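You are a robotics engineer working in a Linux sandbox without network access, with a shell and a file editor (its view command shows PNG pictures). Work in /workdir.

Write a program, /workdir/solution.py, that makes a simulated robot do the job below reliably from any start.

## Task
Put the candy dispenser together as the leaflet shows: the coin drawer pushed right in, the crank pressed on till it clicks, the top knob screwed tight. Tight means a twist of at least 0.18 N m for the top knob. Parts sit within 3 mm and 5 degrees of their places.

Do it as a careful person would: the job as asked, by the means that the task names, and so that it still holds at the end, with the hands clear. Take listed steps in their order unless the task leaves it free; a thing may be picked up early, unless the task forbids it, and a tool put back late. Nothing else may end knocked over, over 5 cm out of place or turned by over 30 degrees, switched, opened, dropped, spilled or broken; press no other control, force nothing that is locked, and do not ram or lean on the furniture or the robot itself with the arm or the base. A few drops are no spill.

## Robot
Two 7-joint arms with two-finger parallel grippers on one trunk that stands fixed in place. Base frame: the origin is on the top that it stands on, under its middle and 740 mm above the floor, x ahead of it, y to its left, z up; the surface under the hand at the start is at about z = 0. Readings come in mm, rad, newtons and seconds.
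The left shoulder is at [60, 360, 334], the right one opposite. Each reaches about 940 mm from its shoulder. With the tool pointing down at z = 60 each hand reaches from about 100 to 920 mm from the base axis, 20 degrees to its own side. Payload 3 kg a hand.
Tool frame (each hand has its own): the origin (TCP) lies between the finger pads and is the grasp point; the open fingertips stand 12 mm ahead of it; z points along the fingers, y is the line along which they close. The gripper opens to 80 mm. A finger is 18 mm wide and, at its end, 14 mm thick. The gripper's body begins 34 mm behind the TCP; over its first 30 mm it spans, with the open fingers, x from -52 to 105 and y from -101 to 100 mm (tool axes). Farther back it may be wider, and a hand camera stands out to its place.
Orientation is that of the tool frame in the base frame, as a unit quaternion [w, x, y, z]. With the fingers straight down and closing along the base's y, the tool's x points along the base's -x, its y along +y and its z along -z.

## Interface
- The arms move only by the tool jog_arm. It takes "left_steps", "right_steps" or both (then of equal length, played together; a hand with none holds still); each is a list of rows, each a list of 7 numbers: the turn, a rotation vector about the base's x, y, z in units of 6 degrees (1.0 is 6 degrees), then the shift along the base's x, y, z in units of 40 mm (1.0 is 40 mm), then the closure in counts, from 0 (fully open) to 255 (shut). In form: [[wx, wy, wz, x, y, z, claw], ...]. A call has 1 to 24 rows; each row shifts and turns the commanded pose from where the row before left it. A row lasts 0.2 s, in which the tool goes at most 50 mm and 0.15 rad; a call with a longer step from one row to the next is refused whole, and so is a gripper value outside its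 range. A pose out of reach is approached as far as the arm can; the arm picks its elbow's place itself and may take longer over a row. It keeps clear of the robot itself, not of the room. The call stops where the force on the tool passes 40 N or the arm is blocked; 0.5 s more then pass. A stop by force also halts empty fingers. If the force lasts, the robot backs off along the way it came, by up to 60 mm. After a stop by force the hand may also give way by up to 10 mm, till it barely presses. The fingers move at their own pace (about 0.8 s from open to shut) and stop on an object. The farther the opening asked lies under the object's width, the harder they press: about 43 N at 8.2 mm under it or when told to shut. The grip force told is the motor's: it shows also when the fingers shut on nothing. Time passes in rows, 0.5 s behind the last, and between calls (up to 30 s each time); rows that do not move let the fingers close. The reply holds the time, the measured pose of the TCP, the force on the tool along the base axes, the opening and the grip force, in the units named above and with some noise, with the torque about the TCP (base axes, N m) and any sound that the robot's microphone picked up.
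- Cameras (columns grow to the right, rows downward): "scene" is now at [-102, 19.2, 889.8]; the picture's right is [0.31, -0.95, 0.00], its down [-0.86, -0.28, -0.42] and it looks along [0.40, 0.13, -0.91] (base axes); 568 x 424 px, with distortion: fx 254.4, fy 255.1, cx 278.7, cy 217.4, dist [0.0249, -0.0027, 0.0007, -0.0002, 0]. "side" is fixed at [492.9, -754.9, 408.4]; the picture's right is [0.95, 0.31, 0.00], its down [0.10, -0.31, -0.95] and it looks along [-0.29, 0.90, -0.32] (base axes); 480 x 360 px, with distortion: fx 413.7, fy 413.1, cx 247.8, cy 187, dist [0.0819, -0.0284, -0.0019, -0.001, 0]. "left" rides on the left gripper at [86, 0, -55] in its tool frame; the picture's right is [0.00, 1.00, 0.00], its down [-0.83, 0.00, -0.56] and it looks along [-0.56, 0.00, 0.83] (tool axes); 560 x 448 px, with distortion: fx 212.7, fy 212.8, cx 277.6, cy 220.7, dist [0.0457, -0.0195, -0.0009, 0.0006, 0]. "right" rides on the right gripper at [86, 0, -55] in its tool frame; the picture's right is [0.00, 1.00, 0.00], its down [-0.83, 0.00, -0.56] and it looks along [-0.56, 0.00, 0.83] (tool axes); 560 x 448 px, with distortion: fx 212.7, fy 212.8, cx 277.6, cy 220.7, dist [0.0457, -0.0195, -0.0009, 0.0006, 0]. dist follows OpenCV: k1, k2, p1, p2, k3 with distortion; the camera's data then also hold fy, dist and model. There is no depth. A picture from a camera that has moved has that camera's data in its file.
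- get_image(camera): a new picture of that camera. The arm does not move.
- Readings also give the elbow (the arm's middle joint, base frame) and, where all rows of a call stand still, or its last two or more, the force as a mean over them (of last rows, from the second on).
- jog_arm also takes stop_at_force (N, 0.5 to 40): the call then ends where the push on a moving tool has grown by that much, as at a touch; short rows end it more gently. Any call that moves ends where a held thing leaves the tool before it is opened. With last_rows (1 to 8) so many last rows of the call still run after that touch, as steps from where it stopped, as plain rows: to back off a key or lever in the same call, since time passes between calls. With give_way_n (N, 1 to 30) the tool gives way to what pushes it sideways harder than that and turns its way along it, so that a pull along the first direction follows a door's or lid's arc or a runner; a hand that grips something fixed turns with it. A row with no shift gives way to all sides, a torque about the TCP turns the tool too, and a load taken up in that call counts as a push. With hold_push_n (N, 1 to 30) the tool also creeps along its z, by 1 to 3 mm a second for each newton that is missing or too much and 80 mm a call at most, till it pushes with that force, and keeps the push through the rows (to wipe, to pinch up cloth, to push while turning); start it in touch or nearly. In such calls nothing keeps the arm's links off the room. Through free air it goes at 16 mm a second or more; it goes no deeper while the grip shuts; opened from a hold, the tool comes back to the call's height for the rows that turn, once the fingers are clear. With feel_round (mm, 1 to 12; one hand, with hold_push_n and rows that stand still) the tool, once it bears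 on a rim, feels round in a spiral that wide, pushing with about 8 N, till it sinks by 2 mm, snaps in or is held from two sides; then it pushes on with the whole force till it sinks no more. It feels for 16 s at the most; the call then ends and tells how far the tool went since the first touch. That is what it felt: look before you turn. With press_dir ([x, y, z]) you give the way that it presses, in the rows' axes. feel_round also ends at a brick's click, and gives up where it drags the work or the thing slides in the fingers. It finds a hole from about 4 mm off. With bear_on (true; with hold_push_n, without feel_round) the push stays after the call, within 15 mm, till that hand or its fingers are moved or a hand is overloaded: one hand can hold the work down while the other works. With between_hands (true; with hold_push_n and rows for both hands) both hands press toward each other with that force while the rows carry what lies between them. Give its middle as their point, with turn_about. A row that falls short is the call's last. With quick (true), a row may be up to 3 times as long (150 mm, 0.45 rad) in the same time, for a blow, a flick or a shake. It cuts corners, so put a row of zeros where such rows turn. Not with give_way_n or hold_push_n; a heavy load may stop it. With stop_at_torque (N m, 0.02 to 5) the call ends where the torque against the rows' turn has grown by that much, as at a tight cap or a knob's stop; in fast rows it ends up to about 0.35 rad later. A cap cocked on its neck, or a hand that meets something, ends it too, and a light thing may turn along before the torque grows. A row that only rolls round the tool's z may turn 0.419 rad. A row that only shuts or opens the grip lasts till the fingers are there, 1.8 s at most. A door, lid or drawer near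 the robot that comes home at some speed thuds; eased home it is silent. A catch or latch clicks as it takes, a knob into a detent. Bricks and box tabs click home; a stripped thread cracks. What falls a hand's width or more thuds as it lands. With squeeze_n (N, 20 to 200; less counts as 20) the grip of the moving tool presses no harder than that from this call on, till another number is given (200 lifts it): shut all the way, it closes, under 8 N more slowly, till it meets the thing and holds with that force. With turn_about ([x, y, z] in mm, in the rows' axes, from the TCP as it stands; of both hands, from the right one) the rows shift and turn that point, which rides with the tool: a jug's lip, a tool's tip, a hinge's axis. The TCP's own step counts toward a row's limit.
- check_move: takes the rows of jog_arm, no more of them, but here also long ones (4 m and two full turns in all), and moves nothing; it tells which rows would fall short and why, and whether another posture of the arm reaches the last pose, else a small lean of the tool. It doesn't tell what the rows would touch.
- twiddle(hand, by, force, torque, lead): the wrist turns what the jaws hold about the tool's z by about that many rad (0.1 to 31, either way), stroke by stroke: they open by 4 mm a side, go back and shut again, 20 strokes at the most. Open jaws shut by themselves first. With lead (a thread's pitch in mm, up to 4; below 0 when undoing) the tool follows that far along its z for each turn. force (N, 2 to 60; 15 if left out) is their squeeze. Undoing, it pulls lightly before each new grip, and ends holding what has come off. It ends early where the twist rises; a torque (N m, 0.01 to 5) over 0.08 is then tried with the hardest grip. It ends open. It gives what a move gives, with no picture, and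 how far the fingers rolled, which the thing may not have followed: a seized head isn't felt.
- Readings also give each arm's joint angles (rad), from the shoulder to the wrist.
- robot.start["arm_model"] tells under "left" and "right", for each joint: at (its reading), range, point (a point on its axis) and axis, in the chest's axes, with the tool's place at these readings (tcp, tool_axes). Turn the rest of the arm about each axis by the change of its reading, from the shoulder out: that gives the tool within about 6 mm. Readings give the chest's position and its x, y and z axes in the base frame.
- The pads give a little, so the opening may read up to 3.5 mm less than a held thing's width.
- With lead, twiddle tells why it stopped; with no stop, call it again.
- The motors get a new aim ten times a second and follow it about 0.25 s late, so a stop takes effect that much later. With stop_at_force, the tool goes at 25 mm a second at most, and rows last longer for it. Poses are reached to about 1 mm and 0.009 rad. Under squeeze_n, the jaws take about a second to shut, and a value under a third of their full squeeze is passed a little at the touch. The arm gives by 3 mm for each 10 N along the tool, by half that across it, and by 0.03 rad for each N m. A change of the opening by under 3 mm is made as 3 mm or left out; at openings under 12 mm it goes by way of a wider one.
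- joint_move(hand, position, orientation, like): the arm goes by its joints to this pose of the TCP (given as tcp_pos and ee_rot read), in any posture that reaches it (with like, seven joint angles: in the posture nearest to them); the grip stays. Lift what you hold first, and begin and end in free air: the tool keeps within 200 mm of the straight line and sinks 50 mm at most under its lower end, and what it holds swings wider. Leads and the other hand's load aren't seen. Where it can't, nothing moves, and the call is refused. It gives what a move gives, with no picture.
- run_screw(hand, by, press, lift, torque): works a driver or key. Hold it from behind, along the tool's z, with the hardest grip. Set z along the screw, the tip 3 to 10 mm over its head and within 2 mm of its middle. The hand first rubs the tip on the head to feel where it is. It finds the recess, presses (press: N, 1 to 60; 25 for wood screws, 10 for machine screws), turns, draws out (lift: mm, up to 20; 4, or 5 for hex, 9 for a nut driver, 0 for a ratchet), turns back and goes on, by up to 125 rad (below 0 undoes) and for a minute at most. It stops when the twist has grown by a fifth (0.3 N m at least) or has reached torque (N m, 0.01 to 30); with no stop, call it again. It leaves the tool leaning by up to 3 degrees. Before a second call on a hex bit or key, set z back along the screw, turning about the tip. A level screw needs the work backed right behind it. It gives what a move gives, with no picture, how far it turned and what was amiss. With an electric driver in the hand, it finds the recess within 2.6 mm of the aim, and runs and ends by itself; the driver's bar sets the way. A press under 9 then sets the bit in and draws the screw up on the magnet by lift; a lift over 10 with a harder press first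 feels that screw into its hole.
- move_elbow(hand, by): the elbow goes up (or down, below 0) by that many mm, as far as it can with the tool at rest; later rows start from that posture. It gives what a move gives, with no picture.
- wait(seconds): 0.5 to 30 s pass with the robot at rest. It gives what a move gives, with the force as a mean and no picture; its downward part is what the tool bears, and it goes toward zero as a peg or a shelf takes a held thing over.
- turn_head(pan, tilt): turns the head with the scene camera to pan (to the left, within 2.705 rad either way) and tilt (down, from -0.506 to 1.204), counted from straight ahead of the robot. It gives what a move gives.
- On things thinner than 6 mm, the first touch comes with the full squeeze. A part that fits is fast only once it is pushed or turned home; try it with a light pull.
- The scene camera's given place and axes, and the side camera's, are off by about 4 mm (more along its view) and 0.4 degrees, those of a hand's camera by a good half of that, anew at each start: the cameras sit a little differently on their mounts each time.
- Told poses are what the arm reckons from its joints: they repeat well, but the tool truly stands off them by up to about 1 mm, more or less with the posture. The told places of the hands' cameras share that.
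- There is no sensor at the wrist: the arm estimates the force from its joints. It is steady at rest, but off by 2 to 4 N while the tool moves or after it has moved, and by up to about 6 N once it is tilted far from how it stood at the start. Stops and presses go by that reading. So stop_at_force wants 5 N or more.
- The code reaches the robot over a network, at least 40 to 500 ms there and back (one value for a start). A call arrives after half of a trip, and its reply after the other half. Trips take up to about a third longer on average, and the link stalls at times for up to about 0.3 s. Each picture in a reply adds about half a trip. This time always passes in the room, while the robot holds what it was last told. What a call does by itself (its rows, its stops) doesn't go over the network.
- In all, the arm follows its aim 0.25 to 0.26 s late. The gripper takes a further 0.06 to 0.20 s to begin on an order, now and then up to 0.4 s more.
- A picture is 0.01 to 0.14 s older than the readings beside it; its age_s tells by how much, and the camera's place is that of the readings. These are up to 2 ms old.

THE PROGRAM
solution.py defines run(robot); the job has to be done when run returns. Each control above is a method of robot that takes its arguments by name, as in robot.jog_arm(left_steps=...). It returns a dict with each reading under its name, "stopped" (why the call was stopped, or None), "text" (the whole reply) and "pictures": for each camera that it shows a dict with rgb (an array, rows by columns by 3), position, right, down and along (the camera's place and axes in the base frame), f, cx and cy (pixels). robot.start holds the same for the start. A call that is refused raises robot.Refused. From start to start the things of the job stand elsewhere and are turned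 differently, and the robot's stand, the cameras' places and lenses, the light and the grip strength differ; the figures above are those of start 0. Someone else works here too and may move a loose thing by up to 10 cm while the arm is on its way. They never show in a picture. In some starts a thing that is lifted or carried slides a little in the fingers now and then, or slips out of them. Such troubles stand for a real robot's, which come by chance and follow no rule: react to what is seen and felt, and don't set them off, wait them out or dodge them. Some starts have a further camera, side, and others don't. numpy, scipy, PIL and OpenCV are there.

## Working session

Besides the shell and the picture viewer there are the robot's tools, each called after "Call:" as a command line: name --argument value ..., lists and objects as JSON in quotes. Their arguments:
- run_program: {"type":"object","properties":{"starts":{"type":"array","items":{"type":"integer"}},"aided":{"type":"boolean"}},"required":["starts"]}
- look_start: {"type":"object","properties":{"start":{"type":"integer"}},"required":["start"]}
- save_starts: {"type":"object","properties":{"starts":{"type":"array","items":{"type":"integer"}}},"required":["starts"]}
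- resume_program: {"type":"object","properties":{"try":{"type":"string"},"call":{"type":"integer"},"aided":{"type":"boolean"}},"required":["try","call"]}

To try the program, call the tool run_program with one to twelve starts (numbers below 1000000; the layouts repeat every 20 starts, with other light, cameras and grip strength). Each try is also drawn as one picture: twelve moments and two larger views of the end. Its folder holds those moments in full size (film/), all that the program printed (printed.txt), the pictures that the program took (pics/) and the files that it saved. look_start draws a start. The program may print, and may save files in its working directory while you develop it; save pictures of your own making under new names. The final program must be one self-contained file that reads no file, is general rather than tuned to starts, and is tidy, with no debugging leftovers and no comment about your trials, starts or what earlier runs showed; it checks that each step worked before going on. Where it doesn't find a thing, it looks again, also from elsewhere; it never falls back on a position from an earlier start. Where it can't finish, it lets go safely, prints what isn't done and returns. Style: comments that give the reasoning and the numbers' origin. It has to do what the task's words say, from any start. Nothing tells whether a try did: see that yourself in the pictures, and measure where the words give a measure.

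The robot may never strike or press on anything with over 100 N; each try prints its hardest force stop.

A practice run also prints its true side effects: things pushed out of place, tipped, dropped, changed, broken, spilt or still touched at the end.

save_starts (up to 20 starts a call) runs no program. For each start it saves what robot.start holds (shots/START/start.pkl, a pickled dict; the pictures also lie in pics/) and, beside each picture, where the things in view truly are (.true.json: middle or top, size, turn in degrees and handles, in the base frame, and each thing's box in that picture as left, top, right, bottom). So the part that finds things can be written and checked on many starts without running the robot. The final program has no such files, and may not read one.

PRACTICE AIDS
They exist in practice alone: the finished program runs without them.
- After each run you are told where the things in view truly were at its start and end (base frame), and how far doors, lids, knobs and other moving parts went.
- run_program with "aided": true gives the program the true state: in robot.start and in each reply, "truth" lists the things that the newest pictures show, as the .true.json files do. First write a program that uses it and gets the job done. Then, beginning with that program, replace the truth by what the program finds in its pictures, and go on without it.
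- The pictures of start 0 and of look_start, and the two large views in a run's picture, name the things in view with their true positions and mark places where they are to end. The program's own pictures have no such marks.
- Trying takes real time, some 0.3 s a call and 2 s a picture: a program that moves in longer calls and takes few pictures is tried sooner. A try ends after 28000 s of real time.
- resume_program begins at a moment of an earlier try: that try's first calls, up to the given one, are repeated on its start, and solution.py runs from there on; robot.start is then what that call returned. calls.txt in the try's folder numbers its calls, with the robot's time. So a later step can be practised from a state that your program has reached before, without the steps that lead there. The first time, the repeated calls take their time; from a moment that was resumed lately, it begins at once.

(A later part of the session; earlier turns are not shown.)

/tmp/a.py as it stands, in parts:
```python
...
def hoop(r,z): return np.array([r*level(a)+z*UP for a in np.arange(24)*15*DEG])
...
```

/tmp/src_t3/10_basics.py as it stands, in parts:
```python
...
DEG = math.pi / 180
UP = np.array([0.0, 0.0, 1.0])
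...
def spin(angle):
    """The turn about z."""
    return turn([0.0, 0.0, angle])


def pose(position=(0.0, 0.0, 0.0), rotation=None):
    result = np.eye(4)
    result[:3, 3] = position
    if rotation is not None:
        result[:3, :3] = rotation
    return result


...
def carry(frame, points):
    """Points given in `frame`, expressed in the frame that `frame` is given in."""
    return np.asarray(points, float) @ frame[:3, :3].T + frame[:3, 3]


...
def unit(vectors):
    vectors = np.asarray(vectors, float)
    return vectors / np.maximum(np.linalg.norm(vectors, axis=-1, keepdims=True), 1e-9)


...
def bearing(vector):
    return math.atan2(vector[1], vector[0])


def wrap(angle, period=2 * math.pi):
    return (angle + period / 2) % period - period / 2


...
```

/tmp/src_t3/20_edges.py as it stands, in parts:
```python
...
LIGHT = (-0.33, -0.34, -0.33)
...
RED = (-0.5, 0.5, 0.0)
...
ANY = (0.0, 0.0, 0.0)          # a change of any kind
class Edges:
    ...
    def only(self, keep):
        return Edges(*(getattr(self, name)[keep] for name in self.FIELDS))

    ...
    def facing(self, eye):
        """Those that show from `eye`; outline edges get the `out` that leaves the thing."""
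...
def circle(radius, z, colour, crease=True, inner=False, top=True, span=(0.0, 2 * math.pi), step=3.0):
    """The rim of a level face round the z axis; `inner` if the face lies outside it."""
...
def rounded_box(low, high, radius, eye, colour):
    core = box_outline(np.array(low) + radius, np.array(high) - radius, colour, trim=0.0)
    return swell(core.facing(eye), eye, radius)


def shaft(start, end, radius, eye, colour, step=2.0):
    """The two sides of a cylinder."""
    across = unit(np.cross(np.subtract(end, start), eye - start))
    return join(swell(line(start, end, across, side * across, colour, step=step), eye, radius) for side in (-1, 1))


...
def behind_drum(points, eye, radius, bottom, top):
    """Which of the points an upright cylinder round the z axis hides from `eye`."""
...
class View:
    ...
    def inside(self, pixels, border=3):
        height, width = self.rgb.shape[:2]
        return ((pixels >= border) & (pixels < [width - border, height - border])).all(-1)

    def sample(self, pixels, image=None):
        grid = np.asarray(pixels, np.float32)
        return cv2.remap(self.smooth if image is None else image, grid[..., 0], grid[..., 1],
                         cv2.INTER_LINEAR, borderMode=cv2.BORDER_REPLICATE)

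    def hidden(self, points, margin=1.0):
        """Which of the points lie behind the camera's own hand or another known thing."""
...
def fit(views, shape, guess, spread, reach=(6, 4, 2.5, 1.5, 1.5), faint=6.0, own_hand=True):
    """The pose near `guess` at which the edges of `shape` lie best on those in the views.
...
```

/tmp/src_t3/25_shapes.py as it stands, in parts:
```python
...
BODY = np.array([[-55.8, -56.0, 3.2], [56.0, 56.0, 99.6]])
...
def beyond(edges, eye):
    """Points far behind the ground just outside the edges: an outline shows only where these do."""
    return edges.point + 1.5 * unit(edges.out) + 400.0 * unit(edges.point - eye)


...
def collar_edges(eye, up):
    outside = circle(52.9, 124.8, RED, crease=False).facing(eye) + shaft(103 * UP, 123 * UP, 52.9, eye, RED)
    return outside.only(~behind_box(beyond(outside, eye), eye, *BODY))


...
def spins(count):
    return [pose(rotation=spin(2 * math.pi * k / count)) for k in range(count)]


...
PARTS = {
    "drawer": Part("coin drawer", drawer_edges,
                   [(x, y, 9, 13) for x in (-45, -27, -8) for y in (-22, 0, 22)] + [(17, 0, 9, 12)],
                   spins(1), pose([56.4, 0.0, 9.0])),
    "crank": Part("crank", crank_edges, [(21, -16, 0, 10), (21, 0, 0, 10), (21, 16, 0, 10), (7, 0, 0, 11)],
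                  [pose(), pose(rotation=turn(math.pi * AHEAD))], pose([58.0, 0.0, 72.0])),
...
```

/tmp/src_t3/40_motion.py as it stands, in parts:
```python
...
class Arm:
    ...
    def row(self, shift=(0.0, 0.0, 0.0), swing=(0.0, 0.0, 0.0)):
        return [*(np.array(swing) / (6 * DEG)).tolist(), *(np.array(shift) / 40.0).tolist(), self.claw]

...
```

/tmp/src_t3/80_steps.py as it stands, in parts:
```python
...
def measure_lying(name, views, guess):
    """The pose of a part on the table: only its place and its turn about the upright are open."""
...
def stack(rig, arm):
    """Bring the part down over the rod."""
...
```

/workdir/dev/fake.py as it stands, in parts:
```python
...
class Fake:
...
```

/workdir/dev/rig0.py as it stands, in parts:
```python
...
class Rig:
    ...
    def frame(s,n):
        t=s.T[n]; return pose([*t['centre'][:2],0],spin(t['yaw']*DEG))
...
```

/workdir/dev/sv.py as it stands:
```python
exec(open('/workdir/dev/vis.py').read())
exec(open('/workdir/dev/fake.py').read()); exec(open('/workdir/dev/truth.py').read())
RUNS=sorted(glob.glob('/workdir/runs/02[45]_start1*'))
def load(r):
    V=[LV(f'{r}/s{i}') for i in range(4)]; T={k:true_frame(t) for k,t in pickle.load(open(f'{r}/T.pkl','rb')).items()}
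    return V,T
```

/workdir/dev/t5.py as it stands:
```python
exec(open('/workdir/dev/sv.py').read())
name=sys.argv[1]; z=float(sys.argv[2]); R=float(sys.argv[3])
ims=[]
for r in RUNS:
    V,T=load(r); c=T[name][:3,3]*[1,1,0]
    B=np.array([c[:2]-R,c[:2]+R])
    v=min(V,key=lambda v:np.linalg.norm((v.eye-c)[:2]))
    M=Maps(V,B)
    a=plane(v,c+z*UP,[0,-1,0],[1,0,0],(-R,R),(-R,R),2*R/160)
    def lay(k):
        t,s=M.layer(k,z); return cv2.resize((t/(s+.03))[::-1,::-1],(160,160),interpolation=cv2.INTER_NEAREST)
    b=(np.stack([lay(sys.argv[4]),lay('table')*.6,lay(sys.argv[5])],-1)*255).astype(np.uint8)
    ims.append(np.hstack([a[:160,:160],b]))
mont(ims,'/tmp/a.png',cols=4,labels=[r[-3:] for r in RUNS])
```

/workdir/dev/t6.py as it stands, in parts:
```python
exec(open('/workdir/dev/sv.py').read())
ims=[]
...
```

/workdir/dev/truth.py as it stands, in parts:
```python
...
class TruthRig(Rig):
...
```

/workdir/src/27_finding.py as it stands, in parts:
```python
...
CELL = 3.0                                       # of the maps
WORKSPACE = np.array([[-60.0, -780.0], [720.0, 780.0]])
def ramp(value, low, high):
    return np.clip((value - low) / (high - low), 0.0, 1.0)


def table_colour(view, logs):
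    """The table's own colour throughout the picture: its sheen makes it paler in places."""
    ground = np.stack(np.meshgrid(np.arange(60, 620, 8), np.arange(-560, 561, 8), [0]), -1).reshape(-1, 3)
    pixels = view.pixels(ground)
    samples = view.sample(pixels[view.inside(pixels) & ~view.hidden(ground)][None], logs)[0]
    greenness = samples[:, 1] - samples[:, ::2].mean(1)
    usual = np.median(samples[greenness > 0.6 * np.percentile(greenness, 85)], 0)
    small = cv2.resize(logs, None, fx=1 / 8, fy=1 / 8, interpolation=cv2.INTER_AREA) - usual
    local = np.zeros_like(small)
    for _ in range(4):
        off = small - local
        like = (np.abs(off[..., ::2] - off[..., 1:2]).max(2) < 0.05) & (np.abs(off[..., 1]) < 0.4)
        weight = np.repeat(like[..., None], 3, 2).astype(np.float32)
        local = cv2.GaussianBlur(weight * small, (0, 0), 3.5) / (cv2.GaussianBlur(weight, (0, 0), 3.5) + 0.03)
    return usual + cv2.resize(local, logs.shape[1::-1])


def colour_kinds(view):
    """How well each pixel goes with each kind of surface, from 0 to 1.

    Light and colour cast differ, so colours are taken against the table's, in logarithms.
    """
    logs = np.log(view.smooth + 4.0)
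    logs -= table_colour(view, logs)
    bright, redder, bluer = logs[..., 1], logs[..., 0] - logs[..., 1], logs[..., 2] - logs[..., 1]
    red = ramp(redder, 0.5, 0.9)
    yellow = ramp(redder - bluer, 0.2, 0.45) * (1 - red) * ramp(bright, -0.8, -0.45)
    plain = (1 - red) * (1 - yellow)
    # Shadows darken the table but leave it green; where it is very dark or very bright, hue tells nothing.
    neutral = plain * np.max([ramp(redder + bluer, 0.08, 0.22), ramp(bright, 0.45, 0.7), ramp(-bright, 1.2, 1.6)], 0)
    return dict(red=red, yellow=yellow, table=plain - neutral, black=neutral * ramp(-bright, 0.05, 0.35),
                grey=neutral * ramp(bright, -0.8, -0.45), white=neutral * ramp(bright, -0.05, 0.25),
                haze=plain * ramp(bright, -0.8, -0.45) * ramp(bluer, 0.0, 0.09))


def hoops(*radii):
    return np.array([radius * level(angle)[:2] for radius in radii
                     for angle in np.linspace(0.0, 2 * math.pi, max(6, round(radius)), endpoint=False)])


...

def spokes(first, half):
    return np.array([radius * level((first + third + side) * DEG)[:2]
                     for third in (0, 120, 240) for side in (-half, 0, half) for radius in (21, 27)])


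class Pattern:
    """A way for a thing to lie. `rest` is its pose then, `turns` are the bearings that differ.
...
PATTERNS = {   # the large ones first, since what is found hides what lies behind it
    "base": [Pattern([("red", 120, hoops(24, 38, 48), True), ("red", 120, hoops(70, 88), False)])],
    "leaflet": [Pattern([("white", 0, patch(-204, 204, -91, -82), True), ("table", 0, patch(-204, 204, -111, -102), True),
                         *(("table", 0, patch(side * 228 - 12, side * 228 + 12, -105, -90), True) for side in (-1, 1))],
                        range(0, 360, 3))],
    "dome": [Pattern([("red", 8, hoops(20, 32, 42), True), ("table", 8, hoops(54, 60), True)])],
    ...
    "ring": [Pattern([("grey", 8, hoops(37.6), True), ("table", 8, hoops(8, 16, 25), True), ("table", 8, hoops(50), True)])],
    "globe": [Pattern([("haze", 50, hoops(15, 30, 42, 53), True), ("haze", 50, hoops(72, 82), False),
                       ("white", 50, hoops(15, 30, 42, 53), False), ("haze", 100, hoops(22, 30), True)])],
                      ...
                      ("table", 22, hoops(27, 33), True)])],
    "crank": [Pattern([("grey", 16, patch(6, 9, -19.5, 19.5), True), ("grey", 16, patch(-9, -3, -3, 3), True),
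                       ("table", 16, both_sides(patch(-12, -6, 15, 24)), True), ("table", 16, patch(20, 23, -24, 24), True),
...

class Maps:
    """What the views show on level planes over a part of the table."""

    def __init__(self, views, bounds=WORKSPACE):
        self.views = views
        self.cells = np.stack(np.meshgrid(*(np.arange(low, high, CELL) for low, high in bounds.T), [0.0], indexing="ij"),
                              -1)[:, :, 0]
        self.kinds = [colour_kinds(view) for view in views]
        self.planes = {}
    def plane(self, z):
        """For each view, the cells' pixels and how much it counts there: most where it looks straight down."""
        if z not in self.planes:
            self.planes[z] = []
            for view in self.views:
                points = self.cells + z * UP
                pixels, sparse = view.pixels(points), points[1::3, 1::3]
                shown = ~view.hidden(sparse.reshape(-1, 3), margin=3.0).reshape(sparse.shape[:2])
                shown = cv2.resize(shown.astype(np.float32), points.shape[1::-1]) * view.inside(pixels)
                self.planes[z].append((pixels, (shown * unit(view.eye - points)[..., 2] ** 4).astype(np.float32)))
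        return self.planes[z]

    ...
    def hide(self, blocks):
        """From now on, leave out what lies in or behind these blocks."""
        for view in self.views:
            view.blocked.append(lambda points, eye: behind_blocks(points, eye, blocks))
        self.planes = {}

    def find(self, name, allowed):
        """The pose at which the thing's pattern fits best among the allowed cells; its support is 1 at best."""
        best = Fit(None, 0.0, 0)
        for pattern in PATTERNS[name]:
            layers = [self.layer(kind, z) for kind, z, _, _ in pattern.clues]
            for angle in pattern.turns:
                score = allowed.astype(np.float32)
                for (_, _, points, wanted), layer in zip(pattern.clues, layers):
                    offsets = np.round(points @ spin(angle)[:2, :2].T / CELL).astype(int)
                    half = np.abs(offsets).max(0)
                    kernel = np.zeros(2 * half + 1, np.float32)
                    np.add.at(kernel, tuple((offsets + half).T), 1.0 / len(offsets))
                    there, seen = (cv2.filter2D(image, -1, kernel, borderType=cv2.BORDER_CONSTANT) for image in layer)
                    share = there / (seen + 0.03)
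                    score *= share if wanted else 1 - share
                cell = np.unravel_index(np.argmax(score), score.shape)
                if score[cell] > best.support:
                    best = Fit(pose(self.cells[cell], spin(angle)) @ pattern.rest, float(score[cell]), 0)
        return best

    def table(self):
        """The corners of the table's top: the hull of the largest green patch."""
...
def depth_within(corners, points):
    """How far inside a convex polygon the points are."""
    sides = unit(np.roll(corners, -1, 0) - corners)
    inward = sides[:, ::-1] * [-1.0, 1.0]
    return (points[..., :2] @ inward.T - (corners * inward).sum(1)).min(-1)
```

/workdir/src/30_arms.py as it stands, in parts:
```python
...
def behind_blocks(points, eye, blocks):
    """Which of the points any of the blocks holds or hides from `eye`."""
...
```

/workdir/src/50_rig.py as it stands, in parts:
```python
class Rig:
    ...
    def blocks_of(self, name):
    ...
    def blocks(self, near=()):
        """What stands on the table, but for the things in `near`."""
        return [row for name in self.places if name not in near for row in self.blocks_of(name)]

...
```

View /tmp/a.png

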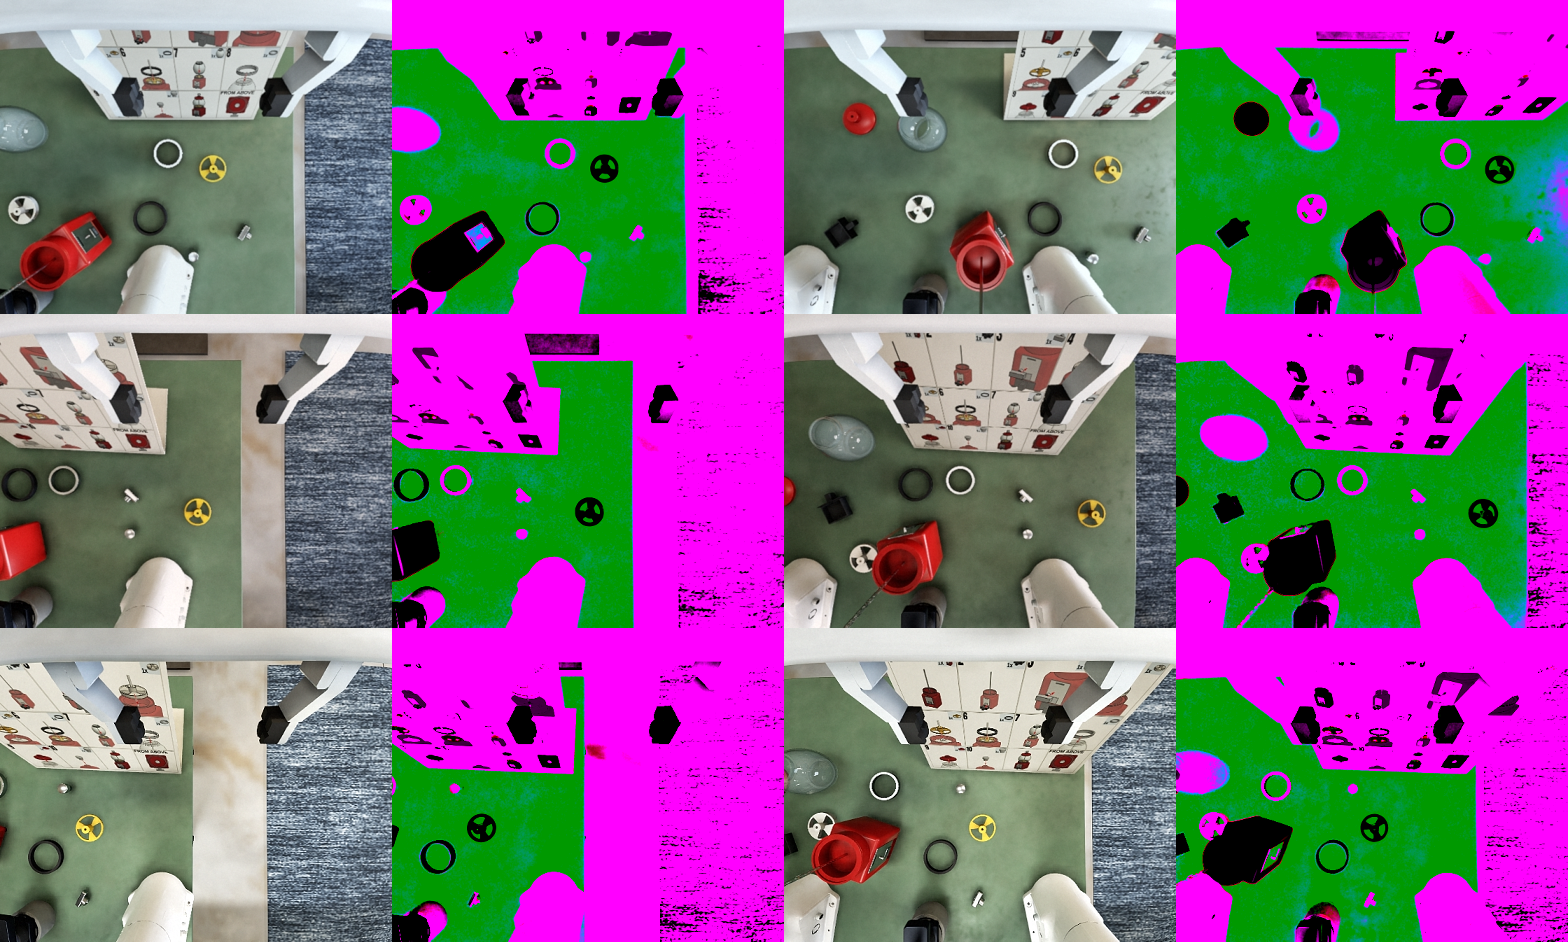

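```bash
cd /workdir && export OMP_NUM_THREADS=1 && cat > dev/t7.py <<'E'
exec(open('/workdir/dev/sv.py').read())
import time
def sectors(kind,z,pts,w,n=4):
    a=(np.arctan2(pts[:,1],pts[:,0])%(2*math.pi))//(2*math.pi/n)
    return [(kind,z,pts[a==k],w) for k in range(n)]
ALT={'globe':{
 'old':PATTERNS['globe'],
 'a':[Pattern([("haze", 50, hoops(15, 30, 42, 53), True), ("table", 50, hoops(76, 86), True)])],
 'b':[Pattern([("haze", 50, hoops(15, 30), True),("haze", 50, hoops(42, 53), True), ("table", 50, hoops(76, 86), True), ("haze", 100, hoops(22, 30), True)])],
 'c':[Pattern([*sectors("haze", 50, hoops(30, 42, 53), True), ("table", 50, hoops(76, 86), True)])],
 },'knob':{
 'old':PATTERNS['knob'],
 'a':[Pattern([("grey", 22, hoops(3, 7, 10), True), *sectors("table", 22, hoops(21,24,27), True)])],
 'b':[Pattern([*sectors("grey", 22, hoops(6,9,11), True), *sectors("table", 22, hoops(21,24,27), True)])],
 }}
for r in RUNS[int(sys.argv[1])::int(sys.argv[2])]:
    V,T=load(r); g=TruthRig(Fake(int(r[-2:]))); t0=time.time()
    M=Maps(V); M.hide(g.fixed); tab=M.table(); ok=depth_within(tab,M.cells)>20
    s=''
    for name in list(PATTERNS):
        F=T[name]
        for tag,P in ALT.get(name,{}).items():
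            PATTERNS[name]=P
            d=np.linalg.norm((M.cells-F[:3,3])[...,:2],axis=2)
            f=M.find(name,ok&(d<20)); far=M.find(name,ok&(d>(70 if name=='globe' else 30)))
            s+='%s %.2f/%.2f %d %s| '%(tag,f.support,far.support,np.linalg.norm((f.frame-F)[:2,3]),far.frame[:2,3].astype(int) if tag=='old' else '')
        g.places[name]=F; M.hide(g.blocks_of(name))
    print(r[-3:],s,flush=True)
E
(python3 dev/t7.py 0 2 > /tmp/o0 & python3 dev/t7.py 1 2 > /tmp/o1; wait); sort /tmp/o0 /tmp/o1
```

```text
100 old 0.36/0.30 9 [498 720]| a 0.86/0.64 4 | b 0.53/0.40 4 | c 0.73/0.18 4 | old 0.89/0.67 3 [501 111]| a 0.85/0.51 3 | b 0.73/0.11 3 | 
101 old 0.36/0.29 5 [495 723]| a 0.78/0.62 2 | b 0.42/0.46 2 | c 0.59/0.18 1 | old 0.95/0.65 2 [501  81]| a 0.92/0.47 2 | b 0.83/0.25 2 | 
102 old 0.42/0.27 14 [495 723]| a 0.91/0.64 2 | b 0.69/0.45 7 | c 0.81/0.16 2 | old 0.92/0.69 2 [ 348 -192]| a 0.91/0.57 3 | b 0.75/0.35 3 | 
103 old 0.42/0.30 13 [498 720]| a 0.80/0.61 1 | b 0.40/0.45 9 | c 0.55/0.15 1 | old 0.93/0.64 2 [ 72 444]| a 0.89/0.47 2 | b 0.81/0.30 2 | 
104 old 0.39/0.28 9 [ 474 -723]| a 0.85/0.68 7 | b 0.54/0.46 10 | c 0.67/0.15 7 | old 0.74/0.62 2 [ 501 -219]| a 0.53/0.46 6 | b 0.34/0.31 4 | 
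105 old 0.42/0.22 5 [ 459 -333]| a 0.78/0.62 2 | b 0.39/0.47 5 | c 0.55/0.17 2 | old 0.91/0.70 3 [ 240 -267]| a 0.86/0.54 3 | b 0.69/0.26 2 | 
106 old 0.24/0.22 8 [ 483 -129]| a 0.60/0.65 1 | b 0.16/0.48 4 | c 0.15/0.20 1 | old 0.93/0.62 1 [ 480 -381]| a 0.90/0.46 1 | b 0.72/0.18 1 | 
107 old 0.40/0.28 7 [ 540 -243]| a 0.77/0.65 4 | b 0.32/0.45 7 | c 0.48/0.17 4 | old 0.93/0.68 3 [ 309 -411]| a 0.89/0.57 3 | b 0.78/0.37 3 | 
108 old 0.43/0.30 9 [495 723]| a 0.85/0.63 1 | b 0.51/0.48 3 | c 0.67/0.13 1 | old 0.89/0.74 1 [ 498 -312]| a 0.87/0.53 3 | b 0.60/0.30 1 | 
109 old 0.31/0.21 10 [ 63 414]| a 0.85/0.64 6 | b 0.61/0.47 8 | c 0.73/0.18 2 | old 0.91/0.66 0 [ 444 -369]| a 0.86/0.44 0 | b 0.81/0.30 0 | 
110 old 0.37/0.25 3 [ 60 411]| a 0.77/0.66 3 | b 0.35/0.49 3 | c 0.48/0.15 3 | old 0.92/0.65 2 [ 144 -219]| a 0.89/0.52 2 | b 0.74/0.24 2 | 
111 old 0.47/0.22 13 [ 489 -177]| a 0.90/0.64 3 | b 0.61/0.48 7 | c 0.79/0.17 3 | old 0.93/0.70 1 [ 345 -348]| a 0.90/0.54 5 | b 0.80/0.41 1 | 
112 old 0.40/0.23 12 [ 63 414]| a 0.83/0.63 1 | b 0.51/0.45 8 | c 0.68/0.10 1 | old 0.94/0.67 5 [ 474 -303]| a 0.91/0.53 5 | b 0.81/0.26 5 | 
113 old 0.41/0.22 1 [ 513 -243]| a 0.77/0.69 2 | b 0.33/0.51 1 | c 0.48/0.25 2 | old 0.94/0.65 3 [ 369 -282]| a 0.91/0.50 3 | b 0.78/0.33 3 | 
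114 old 0.50/0.27 5 [249 726]| a 0.85/0.58 5 | b 0.53/0.48 5 | c 0.75/0.13 5 | old 0.93/0.65 4 [ 69 444]| a 0.90/0.37 4 | b 0.62/0.09 2 | 
115 old 0.49/0.31 13 [498 723]| a 0.89/0.70 1 | b 0.50/0.44 10 | c 0.65/0.14 1 | old 0.95/0.68 2 [489 132]| a 0.91/0.55 2 | b 0.77/0.26 2 | 
```

```bash
cd /workdir && export OMP_NUM_THREADS=1 && python3 dev/t5.py globe 50 110 haze white
```

```text
(no output)
```

View /tmp/a.png

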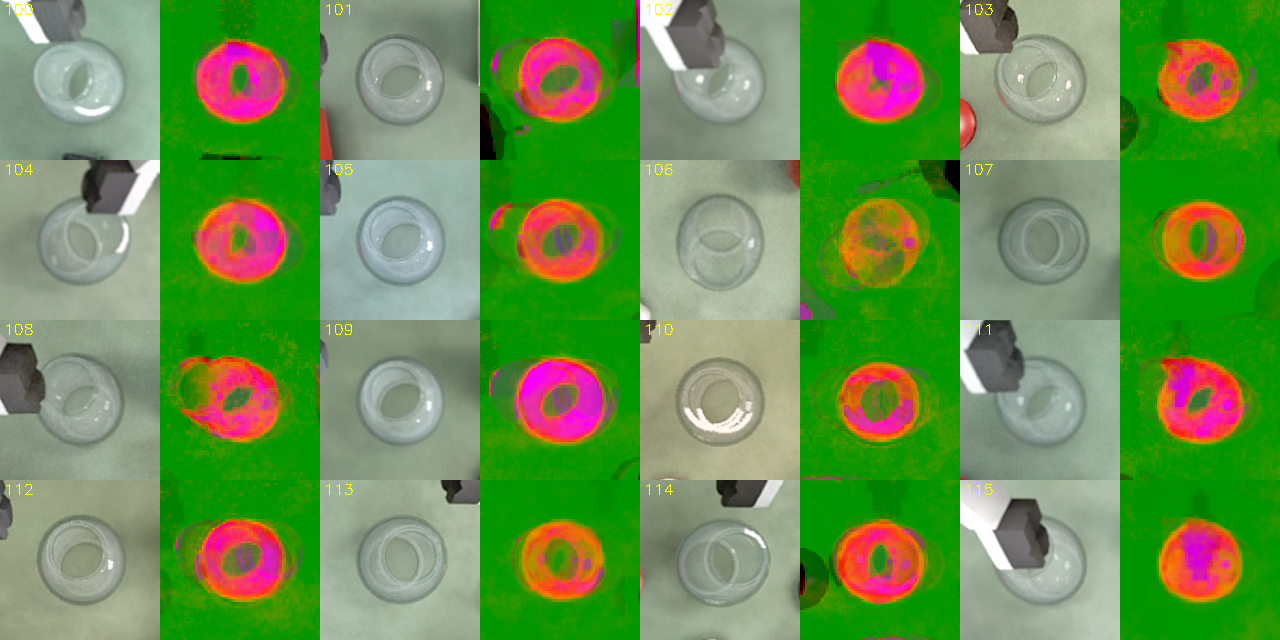

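```bash
cd /workdir && export OMP_NUM_THREADS=1 && python3 - <<'E'
s=open('src/27_finding.py').read()
s=s.replace("(0, 0), 3.5)","(0, 0), 5.0)").replace("max(2) < 0.05)","max(2) < 0.04)").replace("ramp(bluer, 0.0, 0.09)","ramp(bluer, 0.005, 0.07)")
s=s.replace('''def spokes(first, half):''','''def quarters(kind, z, points):
    """Clues that ask for the kind on every side: the edge of a large thing would satisfy half of a whole hoop."""
    side = 2 * (points[:, 0] > 0) + (points[:, 1] > 0)
    return [(kind, z, points[side == k], True) for k in range(4)]


def spokes(first, half):''')
i=s.index('    "globe": [Pattern'); j=s.index('    "crank": [Pattern')
s=s[:i]+'''    "globe": [Pattern([*quarters("haze", 50, hoops(38, 46, 54)), ("table", 50, hoops(76, 86), True)])],
    "knob": [Pattern([("grey", 22, hoops(3, 7, 10), True), *quarters("table", 22, hoops(20, 23, 27))])],
'''+s[j:]
s=s.replace('''        for view in self.views:
            view.blocked.append(lambda points, eye: behind_blocks(points, eye, blocks))
''','''        blocks = [(*row[:5], row[5] + 6.0, row[6]) for row in blocks]   # their places are not known better
        for view in self.views:
            view.blocked.append(lambda points, eye: behind_blocks(points, eye, blocks))
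''')
s=s.replace('''                    share = there / (seen + 0.03)
''','''                    share = (there + 0.02 * (kind == "table")) / (seen + 0.03)   # what is not seen may well be table
''').replace("for (_, _, points, wanted), layer in zip","for (kind, _, points, wanted), layer in zip")
open('src/27_finding.py','w').write(s)
E
cat > dev/t4.py <<'E'
exec(open('/workdir/dev/sv.py').read())
import time,copy
for r in RUNS[int(sys.argv[1])::int(sys.argv[2])]:
    V,T=load(r); V0,_=load(r); g=TruthRig(Fake(int(r[-2:]))); t0=time.time()
    M=Maps(V); M.hide(g.fixed); tab=M.table(); ok=depth_within(tab,M.cells)>20
    s=''
    for name in PATTERNS:
        f=M.find(name,ok); F=T[name]
        if name in PARTS:
            far=M.find(name,ok&(np.linalg.norm((M.cells-F[:3,3])[...,:2],axis=2)>(70 if name in ('globe','dome') else 45)))
            W=sorted(V,key=lambda v:np.linalg.norm((v.eye-F[:3,3])[:2]))[:2]
            e=measure_lying(name,W,f.frame); ef=measure_lying(name,sorted(V,key=lambda v:np.linalg.norm((v.eye-far.frame[:3,3])[:2]))[:2],far.frame)
            mid=[13,0,0] if name=='crank' else [0,0,0]
            d=np.linalg.norm((carry(e.frame,mid)-carry(F,mid))[:2]); per={'wheel':120,'guard':120}.get(name,360)
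            a=wrap(bearing(e.frame[:3,1])-bearing(F[:3,1]),per*DEG)/DEG
            s+='%s %d/%d e%d/%d %d%s%s| '%(name[:3],100*f.support,100*far.support,100*e.support,100*ef.support,d,(',%d'%a if len(PATTERNS[name][0].turns)>1 else ''),'U' if f.frame[2,0]>.5 else '')
        g.places[name]=f.frame if name!='base' else F; M.hide(g.blocks_of(name))
    print(r[-3:],s,round(time.time()-t0),flush=True)
E
(python3 dev/t4.py 0 2 > /tmp/o0 & python3 dev/t4.py 1 2 > /tmp/o1; wait); sort /tmp/o0 /tmp/o1
```

```text
100 dom 94/32 e90/0 2| gua 88/18 e77/11 2,0| whe 85/45 e71/100 2,0| gas 86/30 e85/40 2| dra 87/25 e85/20 1,0| rin 94/48 e86/0 2| glo 79/10 e46/37 2| kno 91/47 e68/31 1| cra 82/47 e96/48 2,0U|  30
101 dom 93/36 e93/0 1| gua 88/20 e87/16 2,0| whe 88/48 e89/100 1,0| gas 94/22 e98/45 2| dra 80/29 e93/47 1,0| rin 95/43 e95/76 1| glo 73/6 e58/11 1| kno 95/40 e75/41 2| cra 82/60 e78/54 3,0|  30
102 dom 93/12 e92/9 1| gua 84/17 e69/13 2,0| whe 90/41 e84/100 1,0| gas 93/21 e89/53 1| dra 79/22 e88/47 0,0| rin 95/46 e94/0 1| glo 84/8 e47/36 1| kno 93/52 e73/57 2| cra 91/46 e81/33 2,1|  28
103 dom 91/12 e96/5 3| gua 84/13 e71/15 1,0| whe 83/43 e63/87 3,0| gas 84/23 e73/0 2| dra 82/18 e77/24 1,0| rin 90/35 e77/44 2| glo 62/5 e63/10 2| kno 94/44 e65/32 2| cra 87/47 e83/47 3,0|  29
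104 dom 91/13 e93/5 2| gua 90/16 e88/17 2,0| whe 85/52 e81/100 1,0| gas 91/26 e96/17 1| dra 84/25 e75/38 1,0| rin 95/44 e100/0 1| glo 82/19 e47/27 2| kno 55/35 e70/34 1| cra 71/48 e81/50 1,1|  27
105 dom 92/13 e99/7 2| gua 91/14 e83/14 1,0| whe 74/47 e58/88 5,0| gas 90/22 e73/18 2| dra 91/31 e98/26 1,0| rin 87/49 e70/0 2| glo 74/11 e66/30 2| kno 92/51 e70/38 2| cra 85/49 e90/24 1,0|  27
106 dom 90/15 e97/0 0| gua 91/14 e90/19 1,0| whe 89/48 e75/100 0,0| gas 86/25 e99/33 0| dra 80/29 e85/29 0,1| rin 94/42 e89/0 1| glo 28/9 e55/26 0| kno 94/44 e75/39 0| cra 83/50 e79/48 0,0|  28
107 dom 94/12 e99/1 2| gua 93/14 e88/18 1,0| whe 79/47 e56/100 3,0| gas 85/29 e96/18 2| dra 83/37 e93/23 1,0| rin 93/44 e100/0 1| glo 60/10 e48/13 0| kno 94/51 e70/46 2| cra 91/50 e85/38 0,-2|  28
108 dom 92/28 e97/0 1| gua 92/14 e83/18 1,0| whe 85/43 e85/100 0,0| gas 90/25 e94/19 1| dra 87/28 e94/27 1,0| rin 92/39 e99/100 1| glo 76/5 e62/13 0| kno 89/53 e71/56 1| cra 85/55 e86/52 2,0|  28
109 dom 93/22 e91/0 1| gua 89/17 e87/15 2,0| whe 82/50 e84/100 2,0| gas 93/19 e94/11 1| dra 84/40 e73/25 1,0| rin 94/49 e96/0 1| glo 82/19 e58/37 2| kno 87/40 e72/60 0| cra 74/49 e78/33 3,2|  28
110 dom 93/16 e98/0 3| gua 89/17 e86/11 0,0| whe 89/45 e73/77 3,0| gas 70/21 e60/39 4| dra 87/43 e96/31 3,0| rin 91/44 e71/0 2| glo 62/5 e67/11 2| kno 93/51 e61/35 1| cra 70/48 e94/41 3,0|  26
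111 dom 92/13 e97/4 3| gua 76/17 e54/12 0,0| whe 69/40 e53/100 4,0| gas 74/21 e67/16 3| dra 81/26 e65/27 1,-1| rin 96/45 e74/0 1| glo 80/6 e47/85 3| kno 94/52 e70/50 1| cra 89/51 e74/35 2,-2|  26
112 dom 91/42 e95/0 3| gua 91/16 e82/18 3,0| whe 84/47 e76/100 3,0| gas 91/22 e81/13 1| dra 81/17 e85/44 2,0| rin 79/49 e82/0 2| glo 81/15 e67/44 3| kno 94/47 e68/37 3| cra 89/51 e75/34 3,-2|  26
113 dom 90/23 e99/0 0| gua 91/14 e63/12 0,-1| whe 85/48 e62/100 2,0| gas 84/27 e97/60 2| dra 81/40 e94/26 1,0| rin 96/45 e92/0 3| glo 67/10 e45/49 0| kno 94/47 e66/41 4| cra 89/50 e75/29 5,0|  25
114 dom 89/18 e98/0 3| gua 91/14 e69/13 2,1| whe 90/43 e87/100 3,0| gas 77/27 e64/45 2| dra 84/27 e94/29 3,0| rin 96/39 e65/0 3| glo 79/7 e60/38 2| kno 92/43 e57/69 2| cra 60/47 e67/42 4,0|  25
115 dom 92/14 e99/0 2| gua 92/14 e86/15 1,0| whe 89/48 e87/100 2,0| gas 94/28 e97/14 1| dra 87/20 e97/51 1,0| rin 91/47 e97/0 1| glo 74/5 e64/11 1| kno 95/51 e73/32 1| cra 88/48 e81/34 0,0|  26
```

```bash
cd /workdir && export OMP_NUM_THREADS=1 && python3 - <<'E'
s=open('src/27_finding.py').read()
old=s[s.index("class Maps"):s.index("    def find(self, name, allowed)")]
new='''# The score from which a find is trusted: between the best false and the worst true one in survey pictures.
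CLEAR = dict(base=0.5, leaflet=0.45, dome=0.6, guard=0.45, wheel=0.58, gasket=0.5, drawer=0.55, ring=0.6,
             globe=0.25, knob=0.58, crank=0.58)


class Maps:
    """What the views show on level planes over a part of the table."""

    def __init__(self, views, bounds=WORKSPACE):
        self.views = views
        self.cells = np.stack(np.meshgrid(*(np.arange(low, high, CELL) for low, high in bounds.T), [0.0], indexing="ij"),
                              -1)[:, :, 0]
        self.kinds = [colour_kinds(view) for view in views]
        self.blocks, self.planes = [], {}

    def hide(self, blocks):
        """From now on, leave out what lies in or behind these blocks."""
        self.blocks += [(*row[:5], row[5] + 6.0, row[6]) for row in blocks]   # their places are not known better

    def plane(self, z):
        """For each view, the cells' pixels and how much it counts there: most where it looks straight down."""
        points = self.cells + z * UP
        sparse = points[1::3, 1::3]

        def share(hidden):
            return cv2.resize(1.0 - hidden.reshape(sparse.shape[:2]).astype(np.float32), points.shape[1::-1])

        if z not in self.planes:
            pixels = [view.pixels(points) for view in self.views]
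            self.planes[z] = pixels, [share(view.hidden(sparse.reshape(-1, 3), margin=3.0)) * view.inside(at)
                                      * unit(view.eye - points)[..., 2].astype(np.float32) ** 4
                                      for view, at in zip(self.views, pixels)], 0
        pixels, weights, done = self.planes[z]
        weights = [weight * share(behind_blocks(sparse.reshape(-1, 3), view.eye, self.blocks[done:]))
                   for view, weight in zip(self.views, weights)]
        self.planes[z] = pixels, weights, len(self.blocks)
        return pixels, weights

    def layer(self, kind, z):
        """The weighted sum of that kind over the views, and the sum of the weights."""
        pixels, weights = self.plane(z)
        return (sum(weight * view.sample(at, kinds[kind])
                    for view, kinds, at, weight in zip(self.views, self.kinds, pixels, weights)), sum(weights))

'''
s=s.replace(old,new)
s=s.replace('''            layers = [self.layer(kind, z) for kind, z, _, _ in pattern.clues]
''','''            layers = {(kind, z): self.layer(kind, z) for kind, z in {clue[:2] for clue in pattern.clues}}
''').replace("for (kind, _, points, wanted), layer in zip(pattern.clues, layers):","for kind, z, points, wanted in pattern.clues:").replace(
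"there, seen = (cv2.filter2D(image, -1, kernel, borderType=cv2.BORDER_CONSTANT) for image in layer)",
"there, seen = (cv2.filter2D(image, -1, kernel, borderType=cv2.BORDER_CONSTANT)\n                                   for image in layers[kind, z])")
open('src/27_finding.py','w').write(s)
E
cat > dev/t8.py <<'E'
exec(open('/workdir/dev/sv.py').read())
import time
def square_edges(eye,up):
    body = rounded_box(*BODY, 7.4, eye, RED)
    return body.only(~behind_drum(beyond(body, eye), eye, 53.0, 100.0, 125.0))+collar_edges(eye,up)+circle(40.1, 121.8, LIGHT, inner=True).facing(eye) + shaft(140 * UP, 265 * UP, 2.8, eye, ANY, step=5.0)
def faces(V,F):
    out=[]
    for tw in spins(4):
        G=F@tw; P=carry(G,[(57,y,z) for y in range(-20,21,5) for z in range(42,86,5)]); red=seen=0
        for v in V:
            px=v.pixels(P); w=np.maximum(unit(v.eye-P)@G[:3,0]-0.1,0)*v.inside(px)*~v.hidden(P)
            red+=(w*v.sample(px[None],colour_kinds(v)['red'])[0]).mean(); seen+=w.mean()
        out.append('%.2f@%.2f'%(red/max(seen,1e-6),seen))
    return out
for r in RUNS[int(sys.argv[1])::int(sys.argv[2])]:
    V,T=load(r); g=TruthRig(Fake(int(r[-2:]))); t0=time.time()
    M=Maps(V); M.hide(g.fixed); tab=M.table(); ok=depth_within(tab,M.cells)>20
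    f=M.find('base',ok); F=T['base']; t1=time.time()
    fs=[fit(V,square_edges,f.frame@pose(rotation=spin(a*DEG)),[15,15,0,0,0,0.2],reach=(14,9,6,4,2.5,1.5,1.5)) for a in range(0,90,15)]
    b=max(fs,key=lambda x:x.support); k=round(wrap(bearing(F[:3,0])-bearing(b.frame[:3,0]))/(90*DEG)); G=b.frame@pose(rotation=spin(k*90*DEG))
    print(r[-3:],np.array([x.support for x in fs]),(G-F)[:2,3],round(wrap(bearing(G[:3,0])-bearing(F[:3,0]))/DEG,1),faces(V,G),round(t1-t0,1),round(time.time()-t1,1),flush=True)
E
(python3 dev/t8.py 0 2 > /tmp/o0 & python3 dev/t8.py 1 2 > /tmp/o1; wait); sort /tmp/o0 /tmp/o1
```

```text
100 [0.76 0.76 0.76 0.76 0.33 0.76] [-2.54 -0.12] -1.0 ['0.00@0.00', '1.00@0.75', '0.00@0.00', '1.00@0.74'] 0.5 0.9
101 [0.86 0.87 0.86 0.87 0.36 0.88] [-2.14 -1.12] -0.5 ['0.00@0.00', '1.00@0.94', '0.00@0.00', '0.96@0.01'] 0.5 0.9
102 [0.79 0.8  0.79 0.79 0.8  0.79] [-1.12 -1.76] -0.8 ['0.00@0.48', '1.00@0.49', '1.00@0.27', '0.00@0.00'] 0.5 1.0
103 [0.55 0.54 0.53 0.54 0.53 0.31] [-1.12 -1.7 ] 0.7 ['0.00@0.57', '1.00@0.52', '0.99@0.11', '0.00@0.00'] 0.5 0.9
104 [0.79 0.8  0.8  0.8  0.8  0.4 ] [-0.57 -1.36] 0.6 ['0.00@0.62', '1.00@0.69', '0.95@0.02', '0.00@0.00'] 0.5 1.0
105 [0.62 0.26 0.63 0.62 0.62 0.62] [-2.22 -1.91] 0.9 ['0.00@0.61', '1.00@0.27', '1.00@0.72', '0.00@0.00'] 0.5 0.9
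106 [0.87 0.87 0.87 0.29 0.86 0.86] [-0.26 -0.76] -0.2 ['0.00@0.77', '0.00@0.00', '1.00@0.76', '0.00@0.00'] 0.4 0.9
107 [0.59 0.58 0.32 0.6  0.6  0.59] [1.31 0.26] 1.0 ['0.00@0.06', '1.00@0.48', '0.00@0.00', '1.00@0.38'] 0.4 0.9
108 [0.79 0.79 0.79 0.37 0.78 0.78] [-2.22 -0.07] 0.1 ['0.00@0.00', '1.00@0.42', '0.00@0.00', '1.00@0.45'] 0.5 0.9
109 [0.63 0.62 0.62 0.34 0.36 0.62] [-0.47 -0.34] 1.1 ['0.00@0.73', '1.00@0.46', '0.00@0.00', '1.00@0.93'] 0.5 0.9
110 [0.66 0.22 0.66 0.67 0.67 0.67] [-3.47 -0.07] -0.2 ['0.00@0.00', '1.00@0.28', '1.00@0.64', '1.00@0.73'] 0.5 0.8
111 [0.5  0.5  0.5  0.3  0.49 0.49] [-2.4  -0.78] -2.1 ['0.00@0.47', '1.00@0.47', '1.00@0.34', '0.00@0.00'] 0.5 0.8
112 [0.65 0.65 0.64 0.29 0.64 0.65] [-2.53 -2.  ] -0.1 ['0.00@0.00', '1.00@0.89', '0.00@0.00', '0.99@0.60'] 0.5 0.9
113 [0.7  0.69 0.69 0.7  0.69 0.31] [-1.1  -1.63] -0.7 ['0.00@0.00', '1.00@0.80', '0.98@0.55', '1.00@0.25'] 0.4 0.9
114 [0.66 0.66 0.52 0.67 0.67 0.66] [-3.7  -1.06] 0.0 ['0.00@0.26', '1.00@0.41', '1.00@0.50', '0.00@0.00'] 0.5 1.0
115 [0.81 0.81 0.81 0.44 0.81 0.82] [-1.66 -0.51] -0.5 ['0.00@0.00', '1.00@0.44', '0.91@0.18', '1.00@0.42'] 0.5 0.9
```

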